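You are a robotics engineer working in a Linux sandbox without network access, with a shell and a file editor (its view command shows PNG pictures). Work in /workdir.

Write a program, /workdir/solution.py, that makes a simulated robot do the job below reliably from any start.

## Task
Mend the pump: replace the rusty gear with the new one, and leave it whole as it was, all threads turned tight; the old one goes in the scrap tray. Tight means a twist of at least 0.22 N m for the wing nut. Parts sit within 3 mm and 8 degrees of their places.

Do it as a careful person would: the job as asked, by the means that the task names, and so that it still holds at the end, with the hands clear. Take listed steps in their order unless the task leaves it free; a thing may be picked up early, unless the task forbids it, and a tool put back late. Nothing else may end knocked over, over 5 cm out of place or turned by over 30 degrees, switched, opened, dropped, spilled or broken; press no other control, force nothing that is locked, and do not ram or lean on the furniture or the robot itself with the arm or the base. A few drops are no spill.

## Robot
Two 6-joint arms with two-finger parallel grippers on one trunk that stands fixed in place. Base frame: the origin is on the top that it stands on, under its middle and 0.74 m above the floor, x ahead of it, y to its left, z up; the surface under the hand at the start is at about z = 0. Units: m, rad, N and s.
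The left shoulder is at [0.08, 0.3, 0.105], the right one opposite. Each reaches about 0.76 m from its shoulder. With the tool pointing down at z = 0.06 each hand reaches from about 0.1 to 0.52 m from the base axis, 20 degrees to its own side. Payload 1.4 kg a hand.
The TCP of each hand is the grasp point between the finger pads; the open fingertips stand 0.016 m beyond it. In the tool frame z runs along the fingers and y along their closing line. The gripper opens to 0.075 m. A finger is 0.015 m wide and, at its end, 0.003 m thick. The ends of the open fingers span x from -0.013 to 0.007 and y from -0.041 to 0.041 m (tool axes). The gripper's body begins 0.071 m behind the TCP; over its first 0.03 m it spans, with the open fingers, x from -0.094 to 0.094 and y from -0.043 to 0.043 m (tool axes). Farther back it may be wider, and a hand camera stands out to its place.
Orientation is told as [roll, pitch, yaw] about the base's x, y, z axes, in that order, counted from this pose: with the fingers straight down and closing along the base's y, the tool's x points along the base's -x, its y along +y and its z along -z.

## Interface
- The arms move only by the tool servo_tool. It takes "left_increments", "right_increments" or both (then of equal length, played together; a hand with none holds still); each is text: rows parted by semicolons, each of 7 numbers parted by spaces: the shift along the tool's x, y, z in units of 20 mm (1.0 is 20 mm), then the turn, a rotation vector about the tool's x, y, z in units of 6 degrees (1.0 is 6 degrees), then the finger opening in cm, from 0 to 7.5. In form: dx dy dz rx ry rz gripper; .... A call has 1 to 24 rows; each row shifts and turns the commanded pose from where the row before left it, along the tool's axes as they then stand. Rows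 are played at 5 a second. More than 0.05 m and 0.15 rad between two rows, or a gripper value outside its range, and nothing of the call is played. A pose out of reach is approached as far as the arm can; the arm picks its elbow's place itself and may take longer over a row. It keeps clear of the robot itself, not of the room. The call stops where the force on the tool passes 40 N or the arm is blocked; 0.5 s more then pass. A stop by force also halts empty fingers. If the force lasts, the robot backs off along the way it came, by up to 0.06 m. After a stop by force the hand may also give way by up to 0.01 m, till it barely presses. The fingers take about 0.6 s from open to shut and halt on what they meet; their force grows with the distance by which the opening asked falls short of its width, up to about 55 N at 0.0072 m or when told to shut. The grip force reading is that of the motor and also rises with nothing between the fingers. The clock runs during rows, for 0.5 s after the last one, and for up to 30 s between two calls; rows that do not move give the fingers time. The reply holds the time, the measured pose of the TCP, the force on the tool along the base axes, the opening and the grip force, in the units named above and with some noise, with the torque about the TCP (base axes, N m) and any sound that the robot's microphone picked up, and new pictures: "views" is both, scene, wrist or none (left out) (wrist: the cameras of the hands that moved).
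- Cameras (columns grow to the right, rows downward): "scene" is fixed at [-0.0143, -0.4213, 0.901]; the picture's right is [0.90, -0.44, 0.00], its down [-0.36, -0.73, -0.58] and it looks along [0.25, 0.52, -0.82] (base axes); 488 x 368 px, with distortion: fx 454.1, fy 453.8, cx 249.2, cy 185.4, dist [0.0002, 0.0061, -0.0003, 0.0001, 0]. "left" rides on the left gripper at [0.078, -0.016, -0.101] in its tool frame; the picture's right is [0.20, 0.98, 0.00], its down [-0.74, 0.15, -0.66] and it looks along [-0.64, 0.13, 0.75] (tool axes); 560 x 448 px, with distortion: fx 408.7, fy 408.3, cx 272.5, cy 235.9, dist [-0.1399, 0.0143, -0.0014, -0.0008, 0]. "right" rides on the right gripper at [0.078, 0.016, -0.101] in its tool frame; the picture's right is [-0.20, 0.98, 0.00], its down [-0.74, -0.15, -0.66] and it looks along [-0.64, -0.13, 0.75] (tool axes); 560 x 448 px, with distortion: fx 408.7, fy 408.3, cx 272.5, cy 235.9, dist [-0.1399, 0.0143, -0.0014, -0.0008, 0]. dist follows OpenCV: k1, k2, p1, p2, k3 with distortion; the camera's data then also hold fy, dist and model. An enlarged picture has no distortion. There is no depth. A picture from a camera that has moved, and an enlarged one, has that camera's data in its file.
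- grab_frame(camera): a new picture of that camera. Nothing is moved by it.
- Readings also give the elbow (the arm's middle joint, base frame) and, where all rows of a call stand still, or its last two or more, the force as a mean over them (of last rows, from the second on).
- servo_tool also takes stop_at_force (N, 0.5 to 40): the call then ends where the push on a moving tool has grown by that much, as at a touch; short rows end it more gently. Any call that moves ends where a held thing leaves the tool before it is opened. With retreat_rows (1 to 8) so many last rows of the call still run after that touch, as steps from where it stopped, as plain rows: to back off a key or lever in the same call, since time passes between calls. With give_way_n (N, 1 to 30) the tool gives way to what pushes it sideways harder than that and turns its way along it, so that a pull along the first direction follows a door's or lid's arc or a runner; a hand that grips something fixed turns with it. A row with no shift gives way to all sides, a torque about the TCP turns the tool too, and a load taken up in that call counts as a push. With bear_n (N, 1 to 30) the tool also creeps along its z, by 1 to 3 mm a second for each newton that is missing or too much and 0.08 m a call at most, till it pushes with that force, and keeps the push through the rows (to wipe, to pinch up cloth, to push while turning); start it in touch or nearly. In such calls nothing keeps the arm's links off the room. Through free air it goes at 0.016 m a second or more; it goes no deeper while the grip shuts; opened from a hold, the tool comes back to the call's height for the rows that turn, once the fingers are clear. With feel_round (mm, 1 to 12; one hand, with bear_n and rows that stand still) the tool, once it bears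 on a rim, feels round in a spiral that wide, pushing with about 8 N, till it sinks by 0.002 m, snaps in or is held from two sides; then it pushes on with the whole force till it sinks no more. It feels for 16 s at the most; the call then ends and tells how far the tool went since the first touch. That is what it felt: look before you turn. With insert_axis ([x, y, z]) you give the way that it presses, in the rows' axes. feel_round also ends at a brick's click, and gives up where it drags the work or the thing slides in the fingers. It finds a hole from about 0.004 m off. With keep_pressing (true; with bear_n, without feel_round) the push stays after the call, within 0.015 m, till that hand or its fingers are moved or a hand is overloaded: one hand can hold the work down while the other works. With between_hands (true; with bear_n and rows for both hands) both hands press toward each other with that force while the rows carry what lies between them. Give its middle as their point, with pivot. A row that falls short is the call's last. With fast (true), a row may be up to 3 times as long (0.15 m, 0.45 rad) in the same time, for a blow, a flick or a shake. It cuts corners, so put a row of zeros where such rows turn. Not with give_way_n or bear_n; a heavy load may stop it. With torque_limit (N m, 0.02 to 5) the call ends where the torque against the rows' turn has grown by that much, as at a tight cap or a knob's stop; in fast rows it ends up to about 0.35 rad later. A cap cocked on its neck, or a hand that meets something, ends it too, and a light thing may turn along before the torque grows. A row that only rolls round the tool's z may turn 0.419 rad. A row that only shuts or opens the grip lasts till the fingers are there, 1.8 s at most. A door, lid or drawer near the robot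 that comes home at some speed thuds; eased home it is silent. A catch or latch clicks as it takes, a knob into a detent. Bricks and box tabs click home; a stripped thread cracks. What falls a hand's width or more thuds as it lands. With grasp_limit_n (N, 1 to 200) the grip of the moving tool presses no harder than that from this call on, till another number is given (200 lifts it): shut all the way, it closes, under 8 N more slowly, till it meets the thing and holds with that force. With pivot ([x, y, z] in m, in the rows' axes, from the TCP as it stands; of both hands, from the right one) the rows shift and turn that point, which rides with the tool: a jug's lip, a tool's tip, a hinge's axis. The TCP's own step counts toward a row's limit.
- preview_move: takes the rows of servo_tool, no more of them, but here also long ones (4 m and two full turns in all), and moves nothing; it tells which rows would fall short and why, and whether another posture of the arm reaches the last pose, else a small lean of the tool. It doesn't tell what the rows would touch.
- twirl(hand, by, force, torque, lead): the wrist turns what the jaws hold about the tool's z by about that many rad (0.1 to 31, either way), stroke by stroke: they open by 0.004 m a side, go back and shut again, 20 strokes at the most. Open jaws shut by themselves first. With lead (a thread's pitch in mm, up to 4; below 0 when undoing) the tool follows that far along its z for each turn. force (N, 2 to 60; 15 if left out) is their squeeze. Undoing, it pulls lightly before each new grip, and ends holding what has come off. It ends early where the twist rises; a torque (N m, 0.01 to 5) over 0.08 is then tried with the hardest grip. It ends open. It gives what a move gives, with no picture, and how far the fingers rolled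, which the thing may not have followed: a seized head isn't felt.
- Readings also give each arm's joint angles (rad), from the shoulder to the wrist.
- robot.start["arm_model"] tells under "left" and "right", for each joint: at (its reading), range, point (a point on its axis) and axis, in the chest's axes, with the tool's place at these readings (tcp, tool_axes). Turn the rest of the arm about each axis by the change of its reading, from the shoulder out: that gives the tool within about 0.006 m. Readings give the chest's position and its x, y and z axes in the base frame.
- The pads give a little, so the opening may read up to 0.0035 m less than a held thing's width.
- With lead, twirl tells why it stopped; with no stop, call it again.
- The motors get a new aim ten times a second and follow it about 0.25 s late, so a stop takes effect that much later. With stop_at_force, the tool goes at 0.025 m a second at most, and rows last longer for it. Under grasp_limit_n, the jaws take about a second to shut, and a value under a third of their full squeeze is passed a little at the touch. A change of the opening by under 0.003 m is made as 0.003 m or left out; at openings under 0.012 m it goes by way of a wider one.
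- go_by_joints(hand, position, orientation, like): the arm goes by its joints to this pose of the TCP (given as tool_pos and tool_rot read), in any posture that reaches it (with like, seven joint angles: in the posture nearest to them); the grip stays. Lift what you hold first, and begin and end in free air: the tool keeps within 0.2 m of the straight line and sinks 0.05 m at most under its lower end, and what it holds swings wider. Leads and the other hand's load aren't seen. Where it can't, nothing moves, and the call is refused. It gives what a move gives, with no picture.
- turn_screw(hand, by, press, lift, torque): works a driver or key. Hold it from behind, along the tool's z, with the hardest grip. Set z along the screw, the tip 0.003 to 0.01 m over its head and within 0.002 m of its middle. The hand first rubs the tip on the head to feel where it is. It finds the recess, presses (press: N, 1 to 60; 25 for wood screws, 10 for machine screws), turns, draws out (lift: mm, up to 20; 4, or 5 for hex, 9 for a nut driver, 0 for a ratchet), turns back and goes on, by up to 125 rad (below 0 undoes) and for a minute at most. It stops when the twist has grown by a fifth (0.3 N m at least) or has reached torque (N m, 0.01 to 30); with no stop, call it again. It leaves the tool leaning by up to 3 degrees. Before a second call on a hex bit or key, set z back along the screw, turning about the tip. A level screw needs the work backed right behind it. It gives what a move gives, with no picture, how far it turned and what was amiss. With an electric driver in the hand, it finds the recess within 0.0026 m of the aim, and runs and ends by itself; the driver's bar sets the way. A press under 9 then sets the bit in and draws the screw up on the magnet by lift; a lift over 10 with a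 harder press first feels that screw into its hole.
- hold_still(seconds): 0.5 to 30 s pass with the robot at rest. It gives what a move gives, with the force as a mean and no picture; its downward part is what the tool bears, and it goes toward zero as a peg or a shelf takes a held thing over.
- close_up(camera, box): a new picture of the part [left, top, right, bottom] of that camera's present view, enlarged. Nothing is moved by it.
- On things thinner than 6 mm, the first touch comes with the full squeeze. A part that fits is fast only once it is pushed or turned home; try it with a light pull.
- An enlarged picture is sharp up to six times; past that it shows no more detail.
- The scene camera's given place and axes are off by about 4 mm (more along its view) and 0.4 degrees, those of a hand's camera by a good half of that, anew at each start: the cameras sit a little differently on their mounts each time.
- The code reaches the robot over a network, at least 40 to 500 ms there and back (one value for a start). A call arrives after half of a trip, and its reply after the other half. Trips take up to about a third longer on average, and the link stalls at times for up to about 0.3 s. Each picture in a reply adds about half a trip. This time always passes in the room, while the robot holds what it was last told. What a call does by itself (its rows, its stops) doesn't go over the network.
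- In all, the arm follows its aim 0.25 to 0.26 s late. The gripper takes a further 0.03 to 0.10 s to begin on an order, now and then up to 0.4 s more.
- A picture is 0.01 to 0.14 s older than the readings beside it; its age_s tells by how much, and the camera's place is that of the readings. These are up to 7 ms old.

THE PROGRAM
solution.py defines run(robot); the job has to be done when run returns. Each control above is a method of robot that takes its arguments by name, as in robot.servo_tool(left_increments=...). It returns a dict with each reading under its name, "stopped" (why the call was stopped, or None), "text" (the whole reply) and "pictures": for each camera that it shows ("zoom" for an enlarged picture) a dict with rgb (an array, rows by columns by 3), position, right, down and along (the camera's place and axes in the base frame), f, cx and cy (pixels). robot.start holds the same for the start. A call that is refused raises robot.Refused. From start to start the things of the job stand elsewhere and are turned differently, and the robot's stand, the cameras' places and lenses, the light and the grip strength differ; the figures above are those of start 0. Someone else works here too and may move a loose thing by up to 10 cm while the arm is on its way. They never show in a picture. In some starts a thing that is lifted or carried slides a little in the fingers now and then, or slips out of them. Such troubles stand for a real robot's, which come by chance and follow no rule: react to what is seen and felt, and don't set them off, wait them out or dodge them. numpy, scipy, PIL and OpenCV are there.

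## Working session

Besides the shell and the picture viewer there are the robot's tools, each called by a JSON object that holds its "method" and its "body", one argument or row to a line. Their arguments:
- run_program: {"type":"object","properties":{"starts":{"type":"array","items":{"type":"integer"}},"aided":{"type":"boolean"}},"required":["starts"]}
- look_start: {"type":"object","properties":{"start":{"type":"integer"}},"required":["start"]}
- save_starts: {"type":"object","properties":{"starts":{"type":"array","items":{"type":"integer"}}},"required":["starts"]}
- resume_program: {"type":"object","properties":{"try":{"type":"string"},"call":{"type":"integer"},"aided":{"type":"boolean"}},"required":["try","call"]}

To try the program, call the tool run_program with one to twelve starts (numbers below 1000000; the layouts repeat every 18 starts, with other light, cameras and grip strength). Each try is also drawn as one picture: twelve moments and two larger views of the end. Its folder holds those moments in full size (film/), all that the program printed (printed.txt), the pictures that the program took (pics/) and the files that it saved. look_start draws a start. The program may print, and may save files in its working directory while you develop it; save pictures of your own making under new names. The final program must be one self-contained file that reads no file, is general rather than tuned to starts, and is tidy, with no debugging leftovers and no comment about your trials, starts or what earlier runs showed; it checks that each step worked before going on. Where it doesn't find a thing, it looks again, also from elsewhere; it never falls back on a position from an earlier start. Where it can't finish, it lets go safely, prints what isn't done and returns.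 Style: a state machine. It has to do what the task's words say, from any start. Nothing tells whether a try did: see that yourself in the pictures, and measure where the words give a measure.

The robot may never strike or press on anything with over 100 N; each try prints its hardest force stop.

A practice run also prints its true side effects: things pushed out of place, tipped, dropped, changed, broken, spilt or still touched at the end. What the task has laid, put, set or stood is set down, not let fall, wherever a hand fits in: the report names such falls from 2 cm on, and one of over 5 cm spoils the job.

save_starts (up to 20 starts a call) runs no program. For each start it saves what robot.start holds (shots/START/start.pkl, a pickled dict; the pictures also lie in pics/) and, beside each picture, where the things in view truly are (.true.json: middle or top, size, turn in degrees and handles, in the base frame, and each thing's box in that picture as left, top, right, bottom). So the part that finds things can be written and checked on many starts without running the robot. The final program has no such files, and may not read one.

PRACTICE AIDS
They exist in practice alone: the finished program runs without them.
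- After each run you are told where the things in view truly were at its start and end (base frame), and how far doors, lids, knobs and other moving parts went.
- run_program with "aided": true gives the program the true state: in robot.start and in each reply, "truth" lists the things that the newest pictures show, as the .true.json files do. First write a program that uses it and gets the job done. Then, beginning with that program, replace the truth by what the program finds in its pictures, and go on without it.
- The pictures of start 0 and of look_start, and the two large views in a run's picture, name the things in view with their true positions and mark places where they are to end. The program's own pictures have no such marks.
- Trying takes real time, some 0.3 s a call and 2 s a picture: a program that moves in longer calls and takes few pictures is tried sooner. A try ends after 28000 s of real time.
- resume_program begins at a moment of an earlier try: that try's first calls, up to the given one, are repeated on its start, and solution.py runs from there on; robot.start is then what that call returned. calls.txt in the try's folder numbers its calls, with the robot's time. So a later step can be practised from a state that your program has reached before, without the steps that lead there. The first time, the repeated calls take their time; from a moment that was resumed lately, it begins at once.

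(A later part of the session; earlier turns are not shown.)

```bash
cd /workdir; f=runs/031_start315/log.txt; ls runs/031_start315/*.gz | tr '\n' ' '; grep -n "RELEASE wing nut table" -B2 $f | grep "#" | cut -c1-100; n=$(grep -n "WEIGH" $f | head -1 | cut -d: -f1); sed -n "$((n-5)),$((n+45))p" $f | cut -c1-150 | grep -v "sight"; grep "seek wing" $f
```

```text
runs/031_start315/job398.pkl.gz runs/031_start315/job404.pkl.gz runs/031_start315/job409.pkl.gz runs/031_start315/job414.pkl.gz runs/031_start315/job419.pkl.gz runs/031_start315/job429.pkl.gz runs/031_start315/job465.pkl.gz runs/031_start315/job489.pkl.gz 97- #69 l t218 n15 [140.6 41.6 18.2] y-73.5 t0.5 lag[0.9 0.5 0.5] F[0.3 0.6 0.9] Tz0.03 w14.4/9 {'st
98- #70 l t219 n6 [140.6 41.7 18.3] y-73.5 t0.4 lag[1.0 0.6 0.5] F[-1.7 2.4 -0.5] Tz0.03 w14.4/9 {'s
159- #116 l t348 n15 [299.0 263.3 17.5] y-9.6 t0.3 lag[0.5 2.8 -2.7] F[0.4 0.0 1.7] Tz0.00 w14.4/9 {
160- #117 l t349 n6 [299.0 263.4 17.4] y-9.4 t0.3 lag[0.5 2.9 -2.7] F[-0.2 0.1 1.1] Tz0.03 w14.4/9 {
APPROACH wing nut pump 
 #397 l t908 n24 [145.8 62.5 102.8] y-90.8 t0.9 lag[3.7 -1.0 1.7] F[0.2 1.7 0.6] Tz-0.02 w47.7/48  
    spot wing nut 0.62/172 [0.7 -1.5 0.0 -0.0 -0.0 0.4]
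 #398 l t910 n4 [145.9 36.2 50.1] y-90.5 t0.3 lag[3.5 -1.5 2.2] F[0.0 0.5 0.9] Tz-0.03 w47.7/48  
    spot wing nut 0.01/143 [-11.0 -9.8 0.0 0.0 -0.0 -12.0]
WEIGH wing nut pump  the wing nut is not where it was
RECOVER wing nut pump 
 #399 l t912 n2 [145.9 36.3 50.0] y-90.5 t0.3 lag[3.5 -1.4 2.1] F[0.4 0.1 0.0] Tz-0.04 w47.7/48  
 #400 l t913 n4 [145.8 35.7 71.7] y-90.7 t0.3 lag[3.4 -2.0 -1.2] F[0.7 -0.2 -2.0] Tz-0.03 w47.7/48  
CHOOSE wing nut pump 
SEARCH wing nut pump 
 #401 l t916 n9 [128.4 79.9 179.0] y-72.0 t3.9 lag[-0.1 -1.9 1.9] F[0.3 -2.4 0.8] Tz-0.03 w0.0/0  
 #402 l t921 n15 [108.7 53.5 181.4] y-11.4 t3.2 lag[2.6 0.7 1.7] F[-0.5 2.9 -1.6] Tz0.01 w0.0/0  
 #404 l t929 n27 [167.7 68.8 180.1] y-131.4 t3.0 lag[3.5 -2.0 0.5] F[-0.9 1.7 -1.0] Tz-0.01 w0.0/0  
    seek wing nut [84.4 -26.0 0.0] y97.5 t0.0 T0 2.5s
CHOOSE wing nut pump 
WEIGH wing nut   no hand can move it
RECOVER wing nut  
CHOOSE wing nut  
SEARCH wing nut  
 #405 l t955 n16 [77.2 117.3 176.7] y-85.1 t3.9 lag[3.3 -2.2 -0.9] F[-1.1 1.9 -2.1] Tz-0.04 w0.0/0  
    seek wing nut None 6.5s
 #406 l t966 n15 [129.0 78.8 178.8] y-71.8 t3.0 lag[-0.3 -0.3 0.4] F[-0.8 1.2 -2.2] Tz-0.06 w0.0/0  
 #407 l t971 n15 [107.4 50.8 180.8] y-11.9 t3.2 lag[1.6 -2.0 1.1] F[0.2 3.4 -1.3] Tz0.03 w0.0/0  
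 #409 l t979 n27 [167.4 68.0 180.9] y-131.5 t3.0 lag[3.4 -2.7 1.2] F[0.7 -1.9 0.6] Tz0.03 w0.0/0  
    seek wing nut [84.0 -25.6 1.9] y97.3 t0.0 T0 3.1s
CHOOSE wing nut  
WEIGH wing nut   no hand can move it
RECOVER wing nut  
CHOOSE wing nut  
WEIGH wing nut   no hand can move it
RECOVER wing nut  
CHOOSE wing nut  
SEARCH wing nut  
 #410 l t1013 n16 [75.7 119.6 178.1] y-85.4 t3.7 lag[2.3 -0.4 0.5] F[0.3 2.6 -0.8] Tz-0.03 w0.0/0  
    seek wing nut None 4.9s
 #411 l t1022 n16 [131.1 79.4 178.7] y-72.0 t3.1 lag[1.7 0.3 0.4] F[-0.2 2.4 -1.6] Tz0.01 w0.0/0  
 #412 l t1027 n15 [108.2 52.6 179.8] y-12.1 t3.2 lag[2.3 -0.3 0.2] F[0.2 2.3 -0.5] Tz-0.07 w0.0/0  
 #414 l t1035 n27 [165.3 69.7 180.7] y-131.6 t2.9 lag[1.4 -1.2 1.1] F[0.5 -0.6 0.4] Tz0.03 w0.0/0  
    seek wing nut [84.4 -25.9 0.0] y97.3 t0.0 T0 9.0s
    seek wing nut [84.4 -26.0 0.0] y97.5 t0.0 T0 2.5s
    seek wing nut None 6.5s
    seek wing nut [84.0 -25.6 1.9] y97.3 t0.0 T0 3.1s
    seek wing nut None 4.9s
    seek wing nut [84.4 -25.9 0.0] y97.3 t0.0 T0 9.0s
    seek wing nut None 4.6s
    seek wing nut [84.5 -26.0 0.0] y97.3 t0.0 T0 8.8s
    seek wing nut None 4.7s
    seek wing nut None 10.9s
    seek wing nut [83.8 -24.8 1.5] y97.1 t0.0 T0 14.0s
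    seek wing nut None 4.9s
    seek wing nut None 11.3s
    seek wing nut None 13.4s
    seek wing nut None 13.4s
    seek wing nut None 4.7s
    seek wing nut [81.1 -28.7 -0.1] y95.8 t0.0 T0 3.5s
    seek wing nut [81.1 -28.7 0.0] y95.8 t0.0 T0 3.5s
```

```bash
cd /workdir; for s in 312 316; do f=runs/031_start$s/log.txt; n=$(grep -n "WEIGH" $f | head -1 | cut -d: -f1); sed -n "$((n-7)),$((n+22))p" $f | cut -c1-150 | grep -v "sight"; echo; done
```

```text
 #35 l t124 n1 [355.9 23.9 110.8] y-90.5 t1.9 lag[0.4 0.1 -0.2] F[-0.7 2.0 -0.9] Tz-0.04 w48.3/48  
    onpump wing nut 0.60/148 [0.1 0.3 -0.0 -0.1 0.0 -0.4]
 #37 l t126 n1 [355.7 23.7 112.2] y-90.4 t2.2 lag[0.1 -0.2 1.2] F[-2.2 2.8 -1.1] Tz-0.01 w48.3/48  
 #38 l t127 n1 [355.4 24.1 111.0] y-90.2 t1.8 lag[-0.1 0.3 -0.1] F[0.5 -0.6 0.7] Tz-0.06 w48.3/48  
 #39 l t128 n1 [355.4 25.1 109.6] y-90.1 t1.6 lag[-0.2 1.3 -1.5] F[2.5 -3.4 1.4] Tz0.01 w48.3/48  
 #40 l t130 n2 [355.4 25.0 108.5] y-90.1 t1.8 lag[-0.2 1.1 -2.5] F[3.0 -4.5 1.7] Tz0.01 w20.7/9  
WEIGH wing nut table  the fingers missed it
RECOVER wing nut table 
 #41 l t132 n2 [355.3 24.8 108.2] y-90.2 t1.7 lag[-0.3 1.0 -2.8] F[-0.3 0.6 0.6] Tz0.02 w47.6/48  
 #42 l t133 n5 [354.9 25.7 142.4] y-90.6 t7.7 lag[0.1 1.2 -1.0] F[3.1 -3.0 1.9] Tz-0.06 w47.6/48  
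CHOOSE wing nut table 
APPROACH wing nut table 
 #43 l t136 n2 [355.9 25.7 141.9] y-90.3 t7.5 lag[1.1 1.2 1.0] F[-2.8 2.4 -1.6] Tz-0.01 w47.6/48  
    onpump wing nut 0.50/148 [0.0 0.2 0.5 -0.0 0.0 -0.9]
TAKE wing nut table 
 #44 l t137 n1 [354.5 23.7 139.8] y-90.7 t6.7 lag[-0.3 -0.8 -1.1] F[-2.8 3.7 -2.1] Tz0.03 w47.6/48  
 #45 l t140 n12 [355.6 22.3 111.2] y-90.6 t1.8 lag[0.0 -1.5 0.1] F[-0.8 0.1 -0.5] Tz0.03 w47.6/48 {'stop': 8.0} 
 #46 l t142 n1 [355.3 24.3 109.7] y-90.4 t1.4 lag[-0.2 0.4 -1.4] F[1.9 -2.5 0.9] Tz-0.01 w47.6/48  
 #47 l t143 n1 [354.3 24.5 109.8] y-90.7 t2.0 lag[-1.2 0.7 -1.2] F[3.2 -3.8 1.6] Tz0.01 w47.6/48  
 #48 l t144 n1 [355.6 22.9 113.7] y-90.9 t2.3 lag[0.1 -0.9 2.7] F[-2.4 3.0 -1.4] Tz-0.03 w47.6/48  
    onpump wing nut 0.64/144 [-0.1 0.2 -0.2 -0.0 0.0 0.4]
 #50 l t146 n1 [355.8 24.4 109.9] y-90.0 t2.0 lag[0.3 0.6 -1.2] F[1.4 -2.4 0.9] Tz-0.03 w47.6/48  
 #51 l t147 n1 [356.7 23.4 110.4] y-89.4 t2.1 lag[1.2 -0.4 -0.6] F[-3.4 3.6 -1.4] Tz-0.02 w47.6/48  
 #52 l t148 n1 [355.9 23.4 110.7] y-89.5 t2.1 lag[0.4 -0.5 -0.3] F[0.5 -0.5 1.0] Tz-0.06 w47.6/48  
 #53 l t150 n2 [355.1 23.3 111.2] y-89.2 t2.0 lag[-0.4 -0.6 0.2] F[3.0 -3.7 3.8] Tz0.00 w15.0/9  
UNSCREW wing nut table 
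 #54 l t155 n18 [356.0 25.1 111.1] y46.4 t0.8 lag[0.2 1.7 -0.5] F[3.6 -2.2 4.9] Tz-0.09 w15.0/9 {'fast': False} 

 #432 l t1044 n14 [343.4 96.5 111.3] y54.8 t0.2 lag[0.6 -0.1 -1.5] F[0.6 -0.8 -0.8] Tz-0.03 w14.5/9 {'fast': True} 
 #433 l t1050 n24 [343.8 96.8 110.7] y-124.6 t0.3 lag[1.0 0.2 -1.5] F[3.0 -2.9 4.4] Tz0.06 w14.5/9 {'fast': False, 'torq': 0.15} 
 #434 l t1055 n14 [343.7 97.0 109.3] y54.8 t0.4 lag[0.9 0.4 -2.9] F[-0.4 0.3 0.4] Tz-0.04 w14.5/9 {'fast': True} 
 #435 l t1063 n24 [343.3 95.8 109.1] y-124.6 t0.3 lag[0.5 -0.8 -2.5] F[2.4 -3.2 3.2] Tz0.10 w14.5/9 {'fast': False, 'torq': 0.15} 
 #436 l t1067 n14 [344.1 97.4 108.7] y54.6 t0.1 lag[1.3 0.8 -2.9] F[2.6 -0.9 2.3] Tz-0.06 w14.5/9 {'fast': True} 
 #437 l t1077 n24 [343.6 96.5 108.8] y-124.5 t0.3 lag[0.8 -0.1 -2.2] F[-3.1 2.0 0.3] Tz0.11 w14.5/9 {'fast': False, 'torq': 0.15} 
 #438 l t1081 n14 [343.6 96.9 107.3] y54.7 t0.5 lag[0.8 0.3 -3.7] F[1.4 -0.5 0.7] Tz-0.01 w20.5/9 {'fast': True} 
WEIGH wing nut tight  the fingers missed it
RECOVER wing nut tight 
 #439 l t1082 n2 [343.9 97.5 107.6] y54.8 t0.2 lag[1.1 0.9 -3.4] F[1.4 -0.8 1.3] Tz-0.04 w48.4/48  
 #440 l t1084 n5 [343.7 96.7 139.8] y54.8 t0.0 lag[0.9 0.1 -3.4] F[-2.1 2.1 -2.0] Tz-0.03 w48.4/48  
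CHOOSE wing nut tight 
APPROACH wing nut tight 
 #441 l t1085 n2 [343.3 96.7 138.7] y54.8 t0.1 lag[0.5 0.1 -2.3] F[0.3 0.8 1.4] Tz-0.04 w48.4/48  
    onpump wing nut 0.70/178 [0.2 -0.1 0.1 -0.1 0.1 159.7]
TAKE wing nut tight 
 #442 l t1087 n3 [343.8 96.5 139.2] y69.3 t0.3 lag[1.0 0.0 -1.9] F[1.5 -1.6 1.8] Tz-0.05 w48.4/48  
 #443 l t1088 n1 [342.3 97.4 140.6] y69.9 t0.1 lag[-0.5 0.8 -0.4] F[2.8 -1.3 0.8] Tz-0.03 w48.4/48  
 #444 l t1091 n13 [342.0 97.3 112.0] y70.2 t0.2 lag[-0.8 0.8 1.0] F[2.4 -1.5 1.0] Tz-0.03 w48.4/48 {'stop': 8.0} 
    onpump wing nut 0.66/143 [0.1 -0.0 -0.0 -0.1 0.1 160.1]
 #446 l t1093 n1 [343.2 96.3 110.8] y70.0 t0.3 lag[0.4 -0.3 -0.3] F[-2.7 1.5 -0.6] Tz-0.01 w48.4/48  
 #447 l t1094 n2 [342.9 96.4 111.0] y69.9 t0.2 lag[0.0 -0.1 -0.1] F[-0.2 1.6 0.6] Tz0.01 w15.0/9  
TIGHTEN wing nut tight 
 #448 l t1097 n26 [342.9 96.4 111.5] y27.4 t0.2 lag[-3.0 0.1 2.9] F[3.3 -0.7 2.7] Tz-0.08 w14.3/9 {'fast': False, 'torq': 0.15} @8 the torque grew by 
 #449 l t1099 n4 [342.3 95.9 112.0] y26.4 t0.3 lag[-0.5 -0.7 1.2] F[4.6 -0.8 0.3] Tz0.11 w14.3/9  
 #450 l t1100 n4 [342.2 95.8 112.0] y23.5 t0.5 lag[-0.6 -0.8 1.2] F[0.6 -0.1 -3.2] Tz0.18 w14.3/9  
 #451 l t1102 n4 [342.0 96.0 112.1] y20.8 t0.5 lag[-0.8 -0.6 1.2] F[-2.4 1.6 -6.0] Tz0.18 w14.3/9  
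 #452 l t1103 n4 [341.9 95.9 111.9] y17.8 t0.6 lag[-0.9 -0.8 1.1] F[-2.2 0.8 -3.9] Tz0.19 w14.3/9  
```

```bash
cd /workdir; f=runs/031_start317/log.txt; ls runs/031_start317/*.gz | tr '\n' ' '; n=$(grep -n "WEIGH" $f | head -1 | cut -d: -f1); sed -n "$((n-6)),$((n+190))p" $f | cut -c1-130 | grep -v "sight\|RECOVER\|CHOOSE\|SEARCH" | grep -v "w0.0/0  $" | head -90
```

```text
runs/031_start317/job200.pkl.gz runs/031_start317/job205.pkl.gz runs/031_start317/job213.pkl.gz runs/031_start317/job215.pkl.gz runs/031_start317/job231.pkl.gz runs/031_start317/job240.pkl.gz runs/031_start317/job254.pkl.gz runs/031_start317/job263.pkl.gz APPROACH new gear pump 
 #199 l t557 n28 [191.0 17.4 139.2] y-66.3 t0.3 lag[3.7 -2.6 -8.8] F[-1.2 4.2 -2.3] Tz0.02 w22.1/22  
    spot new gear 0.45/257 [3.2 -1.4 0.0 0.0 0.0 -0.2]
 #200 l t559 n4 [199.5 -0.5 94.0] y-67.1 t8.5 lag[0.5 1.2 0.1] F[0.4 -2.6 1.0] Tz0.01 w22.1/22  
    spot new gear 0.01/217 [0.0 -7.3 0.0 0.0 -0.0 0.0]
WEIGH new gear pump  the new gear is not where it was
 #201 l t560 n2 [199.5 -0.4 94.0] y-67.1 t8.5 lag[0.5 1.3 0.1] F[0.5 -1.6 0.2] Tz0.07 w22.1/22  
 #202 l t562 n4 [199.6 -1.6 117.8] y-67.2 t8.8 lag[0.5 0.0 -1.0] F[-0.6 1.5 -0.7] Tz0.00 w22.1/22  
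    seek new gear [78.9 -1.5 17.0] y89.2 t90.0 T90 9.7s
APPROACH new gear table 
WEIGH new gear table  the hand has no clear way
 #206 l t587 n2 [217.2 33.5 178.5] y-125.3 t3.0 lag[0.1 -0.1 0.1] F[-1.7 1.8 -1.4] Tz0.05 w25.0/25  
 #207 l t589 n4 [216.8 32.7 202.0] y-126.0 t7.5 lag[0.1 -1.6 -1.5] F[0.5 0.4 -1.2] Tz-0.01 w25.0/25  
    seek new gear None 8.2s
    seek new gear [136.7 -1.9 17.0] y-90.9 t90.0 T90 21.4s
APPROACH new gear table 
WEIGH new gear table  the hand has no clear way
 #214 r t656 n2 [196.4 -379.6 178.5] y-30.4 t5.1 lag[1.7 1.0 0.0] F[0.1 0.0 0.8] Tz-0.02 w51.9/52  
 #215 r t658 n4 [194.0 -379.1 202.8] y-30.6 t12.9 lag[0.6 0.7 -0.5] F[1.2 0.8 0.2] Tz-0.01 w51.9/52  
APPROACH new gear table 
WEIGH new gear table  the hand has no clear way
 #216 r t663 n2 [194.1 -379.2 203.1] y-30.6 t12.9 lag[0.7 0.6 -0.2] F[0.3 -0.1 -1.3] Tz-0.03 w51.9/52  
 #217 r t665 n4 [191.9 -378.3 226.4] y-30.7 t20.4 lag[-0.2 0.8 -1.4] F[0.5 0.5 -0.6] Tz0.01 w51.9/52  
    seek new gear [78.1 1.4 17.0] y89.0 t90.0 T90 17.4s
SHOVE new gear  
 #223 r t708 n13 [102.5 32.0 18.2] y89.8 t0.3 lag[0.3 -0.1 0.5] F[0.9 0.1 2.7] Tz0.03 w0.0/0 {'stop': 6.0} 
 #224 r t711 n37 [103.3 29.4 18.5] y88.9 t4.9 lag[-0.5 3.3 0.8] F[-1.0 -3.7 -0.4] Tz0.02 w0.0/0 {'stop': 9.0} @11 force
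 #225 r t715 n34 [104.5 26.2 18.7] y88.0 t11.5 lag[-0.2 3.4 0.9] F[-1.4 -2.4 0.9] Tz-0.03 w0.0/0 {'stop': 13.0} @14 force
 #226 r t719 n33 [105.9 22.7 18.9] y87.0 t19.6 lag[0.2 3.6 1.2] F[-0.5 -1.2 -0.7] Tz-0.03 w0.0/0 {'stop': 13.0} @17 force
 #227 r t724 n31 [107.2 18.7 18.7] y85.7 t29.7 lag[0.3 4.2 0.9] F[-1.3 -2.2 0.6] Tz0.00 w0.0/0 {'stop': 14.0} @21 force
 #228 r t727 n29 [107.1 17.3 18.4] y84.6 t36.8 lag[-0.4 4.5 0.6] F[-1.1 -2.5 -0.2] Tz0.00 w0.0/0 {'stop': 15.0} @14 force
 #229 r t731 n28 [107.2 15.4 17.5] y83.3 t43.9 lag[-0.9 5.1 -0.3] F[-1.1 -2.9 1.7] Tz0.03 w0.0/0 {'stop': 16.0} @15 force
 #231 r t736 n15 [114.5 -0.0 48.2] y83.3 t42.7 lag[9.5 -21.9 -4.7] F[0.0 2.1 -0.7] Tz-0.03 w0.0/0 {'stop': 10.0} 
WEIGH new gear   it had to be pushed
    seek new gear [83.0 -19.3 17.0] y84.0 t90.0 T90 10.0s
SHOVE new gear  
 #235 r t768 n13 [90.9 -46.0 20.8] y120.6 t34.1 lag[-0.9 -0.8 2.4] F[0.4 -0.6 0.8] Tz0.02 w0.0/0 {'stop': 6.0} 
 #237 r t770 n36 [91.4 -46.1 18.4] y119.3 t33.7 lag[1.2 0.0 -0.0] F[2.8 0.6 4.3] Tz0.00 w0.0/0 {'stop': 9.0} @3 force
 #238 r t774 n37 [93.1 -47.2 18.4] y114.3 t35.1 lag[1.6 -1.9 -0.0] F[0.7 1.2 1.0] Tz0.00 w0.0/0 {'stop': 13.0} @12 force
 #240 r t778 n15 [89.3 -49.3 52.9] y115.0 t34.7 lag[8.2 2.0 -0.4] F[0.2 0.1 -2.1] Tz0.02 w0.0/0 {'stop': 10.0} 
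WEIGH new gear   it had to be pushed
    seek new gear [82.9 -19.2 17.0] y84.1 t90.0 T90 9.6s
SHOVE new gear  
 #245 r t811 n12 [105.9 8.8 19.3] y90.0 t0.3 lag[-0.7 -0.5 1.7] F[0.1 0.8 0.4] Tz0.05 w0.0/0 {'stop': 6.0} 
 #247 r t815 n37 [107.2 7.3 18.3] y89.2 t5.6 lag[0.0 0.5 0.7] F[-0.8 -2.5 0.0] Tz0.03 w0.0/0 {'stop': 9.0} @13 force
 #248 r t819 n36 [109.7 1.6 18.9] y88.3 t13.6 lag[0.9 0.8 1.3] F[-0.3 -2.5 0.1] Tz-0.01 w0.0/0 {'stop': 13.0} @18 force
 #249 r t824 n33 [111.3 -1.5 19.1] y87.2 t22.7 lag[1.5 1.2 1.5] F[-1.1 -2.3 0.8] Tz0.01 w0.0/0 {'stop': 13.0} @19 force
 #250 r t828 n32 [110.8 -3.5 18.7] y86.0 t30.6 lag[0.5 1.4 1.1] F[-0.8 -1.7 0.8] Tz0.01 w0.0/0 {'stop': 14.0} @17 force
 #251 r t832 n31 [110.4 -5.7 18.2] y85.1 t38.4 lag[-0.7 1.7 0.6] F[-1.5 -1.0 -1.3] Tz0.01 w0.0/0 {'stop': 15.0} @16 force
 #252 r t834 n30 [111.3 -6.7 17.9] y84.2 t42.5 lag[-0.2 2.3 0.3] F[-0.9 -0.9 0.1] Tz-0.02 w0.0/0 {'stop': 16.0} @10 force
 #254 r t839 n15 [118.4 -21.3 49.1] y84.0 t41.5 lag[10.1 -23.9 -3.5] F[-0.5 0.7 -1.4] Tz-0.04 w0.0/0 {'stop': 10.0} 
WEIGH new gear   it had to be pushed
    seek new gear [88.2 -40.5 17.0] y84.7 t90.0 T90 8.7s
SHOVE new gear  
 #259 r t871 n12 [101.0 -68.9 19.4] y149.6 t17.8 lag[0.4 0.2 0.7] F[-0.5 -0.1 1.0] Tz-0.03 w0.0/0 {'stop': 6.0} 
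 #261 r t880 n36 [164.2 -7.5 19.5] y149.5 t18.0 lag[-0.0 -2.0 0.8] F[1.8 2.1 0.8] Tz0.01 w0.0/0 {'stop': 9.0} 
 #263 r t884 n15 [156.5 -14.1 53.4] y149.7 t18.0 lag[0.8 -0.1 -0.2] F[-0.7 -1.0 -1.4] Tz0.00 w0.0/0 {'stop': 10.0} 
WEIGH new gear   it had to be pushed
    seek new gear [136.6 -6.6 17.0] y144.7 t90.0 T90 4.1s
APPROACH new gear table 
 #268 l t911 n21 [129.4 88.9 107.0] y50.9 t25.4 lag[-1.5 1.6 -1.5] F[1.0 -0.6 1.5] Tz-0.05 w25.0/25  
    spot new gear 0.53/152 [1.0 -2.1 0.0 -0.0 0.0 0.3]
 #269 l t914 n8 [169.8 40.4 51.8] y54.7 t27.3 lag[-1.1 1.6 -2.7] F[-0.7 0.6 -1.1] Tz0.05 w25.0/25  
    spot new gear 0.47/179 [0.9 0.1 0.0 0.0 0.0 -0.2]
TAKE new gear table 
 #270 l t915 n1 [172.9 38.2 54.1] y54.6 t28.1 lag[0.8 -0.6 -0.5] F[1.4 -0.9 -0.3] Tz-0.05 w25.0/25  
 #271 l t918 n12 [172.8 38.4 25.7] y54.5 t28.1 lag[0.8 -0.3 1.1] F[-0.4 0.0 1.4] Tz0.02 w25.0/25 {'stop': 8.0} 
    spot new gear 0.48/178 [0.2 -0.1 0.0 -0.0 -0.0 0.0]
 #273 l t919 n1 [172.6 38.9 24.9] y54.6 t28.1 lag[0.5 0.3 0.3] F[-0.8 -1.7 1.1] Tz0.02 w25.0/25  
 #274 l t921 n2 [171.7 38.7 24.3] y54.6 t28.4 lag[-0.4 0.0 -0.3] F[0.1 0.3 0.1] Tz-0.01 w11.2/5  
LIFT new gear table 
 #275 l t923 n7 [172.6 39.4 46.5] y54.9 t28.1 lag[0.6 0.9 -2.8] F[-0.4 -0.5 -2.6] Tz0.01 w11.2/5  
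    inhand 0.46/134 0.46/133 [0.4 -0.5 -0.3 -1.2 0.1 -1.0] 
CARRY new gear table 
 #277 l t933 n33 [142.8 -11.5 79.9] y-108.9 t61.3 lag[0.1 2.2 -3.0] F[0.3 -0.1 -0.3] Tz0.06 w11.2/5  
SET_DOWN new gear table 
    inhand 0.00/0 0.07/53 [0.0 0.0 0.0 0.0 0.0 0.0] 
 #278 l t934 n1 [141.8 -13.6 82.2] y-111.5 t61.8 lag[-0.9 0.1 -0.7] F[-2.2 1.9 -2.2] Tz0.08 w11.2/5  
 #279 l t937 n15 [141.9 -17.3 59.8] y-113.5 t62.8 lag[-0.8 -3.6 4.6] F[-0.4 -0.3 -2.4] Tz0.01 w11.2/5 {'stop': 4.0} @13 force
 #280 l t939 n4 [141.5 -18.6 59.6] y-114.6 t63.5 lag[-1.2 -4.9 4.5] F[-1.1 1.0 -1.9] Tz-0.04 w11.2/5 {'stop': 8.0} @4 force
RELEASE new gear table 
 #281 l t940 n1 [140.3 -14.9 60.2] y-112.8 t61.9 lag[-2.4 -1.2 0.6] F[0.1 -0.2 -3.6] Tz-0.03 w11.2/5  
 #282 l t941 n2 [141.5 -15.8 62.9] y-113.5 t62.3 lag[-1.1 -2.0 3.3] F[1.6 -2.1 0.2] Tz0.03 w25.2/25  
 #283 l t943 n8 [141.7 -17.4 125.2] y-114.5 t62.7 lag[-1.0 -3.6 3.2] F[0.0 -0.2 -1.8] Tz-0.02 w25.2/25  
    spot new gear 0.27/30 [-0.0 0.1 -0.4 -0.0 -0.0 -0.0]
APPROACH new gear pump 
 #284 l t948 n14 [143.4 -2.6 151.9] y-108.2 t1.5 lag[-1.3 -4.0 4.4] F[0.6 1.3 -1.2] Tz-0.04 w22.2/22  
    spot new gear 0.42/251 [0.1 1.3 0.0 0.0 0.0 -1.6]
 #285 l t951 n7 [138.6 -17.6 96.3] y-107.9 t25.6 lag[-0.6 -2.0 3.8] F[-0.1 -0.9 1.7] Tz0.03 w22.2/22  
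    spot new gear 0.46/197 [0.2 -2.3 0.0 0.0 0.0 0.6]
```

```bash
cd /workdir; ls; ls runs | tail -20; wc -l src/*.py; cat dev/mk.sh; cat tmp/pl3.py
```

```text
__pycache__
dev
pics
runs
shots
solution.py
src
src_bak1
src_bak2
src_bak3
src_bak4
src_bak5
src_bak6
src_bak7
src_bak8
start0
tmp
030_start215
030_start216
030_start304
030_start307
030_start78
030_start79
030_start80
030_start87
031_start312
031_start313
031_start314
031_start315
031_start316
031_start317
031_start318
031_start319
031_start320
031_start321
031_start322
031_start87
   124 src/a_geom.py
   265 src/b_fit.py
   156 src/c_models.py
    77 src/d_arm.py
   258 src/e_hand.py
   344 src/f_things.py
   475 src/g_bench.py
   611 src/h_job.py
  2310 total
#!/bin/sh
cd /workdir; cat src/[a-y]_*.py dev/dbg.py "$@" > solution.py; python3 -m py_compile solution.py
exec(open('/workdir/tmp/pl.py').read().split("if __name__")[0])
N=[0]; _leg=Route.leg
def leg(s,a,b): N[0]+=1; return _leg(s,a,b)
Route.leg=leg
def put(h,q): h.angles=q; h.aim=h.read=h.chain.forward(q)[0]
def go(B,h,pose,pts,name,out,stats):
    e=h.within_reach(pose); R=Route(h,B.relief(),pts); N[0]=0; t=time.process_time(); k0=R.kept(h.aimed); end=h.angles_for(e); way=R.rows(end)
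    if way is None: out.append('NOWAY '+name)
    else:
        ks=''.join('012345'[np.searchsorted(Relief.MARGINS,R.kept(q),'right')] for q in way); stats.append((time.process_time()-t,len(way)))
        if '0' in ks or '1' in ks[3:-4] or len(ks)>70: out.append(name+':'+ks)
    put(h,end)
for k in [int(a) for a in sys.argv[1:]] or range(18):
    B,tt=layout(k); out=[]; stats=[]; t0=time.time()
    for h in B.hands: put(h,h.posture(*PARKED))
    for part,place in [(B.new,'pump')]*(k==2)+[(p,'table') for p in B.stack[::-1]]+[(B.old,'tray'),(B.new,'pump')]+[(p,'pump') for p in B.stack]:
        for n in range(4):
            m=B.plan(part,place); nm=part.name[:5]+'>'+place[:2]
            if m is None: out.append('!!!%s NONE'%part.name); break
            h=m.hand; o=[x for x in B.hands if x is not h][0]
            if norm(o.aimed-o.posture(*PARKED))>.15: go(B,o,o.pose_at(o.posture(*PARKED)),hand_shell(.05),'park',out,stats)
            for hh in [.03] if part.place=='pump' else [.085,.03]: go(B,h,shifted(part.pose@m.grip,UP*hh),hand_shell(round(m.hold.opening+.002,3)),nm+' app',out,stats)
            put(h,h.angles_for(h.within_reach(B.way_out(m,part.pose,part.place)[-1]))); was=lies(part.pose); part.place='hand'
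            pts=np.vstack([hand_shell(round(m.hold.thickness+.001,3)),apply(inv(m.grip),part.shell)])
            if not B.aim(m,B.relief(part)): out.append('!!!AIM '+nm); break
            go(B,h,B.way_out(m,m.goal,m.place)[-1],pts,nm+' carry',out,stats)
            part.pose,part.place=m.goal,m.place
            put(h,h.angles_for(h.within_reach(shifted(m.goal@m.grip,UP*.03))))
            if m.place!=place: out.append(nm+'*')
            if m.place==place or (was and not lies(part.pose)): break
    print(k,'%.0fs'%(time.time()-t0),'route %.0fs max %.1f rows %d'%(np.sum(stats,0)[0],np.max(stats,0)[0],np.sum(stats,0)[1]),' | '.join(out),flush=True)
```

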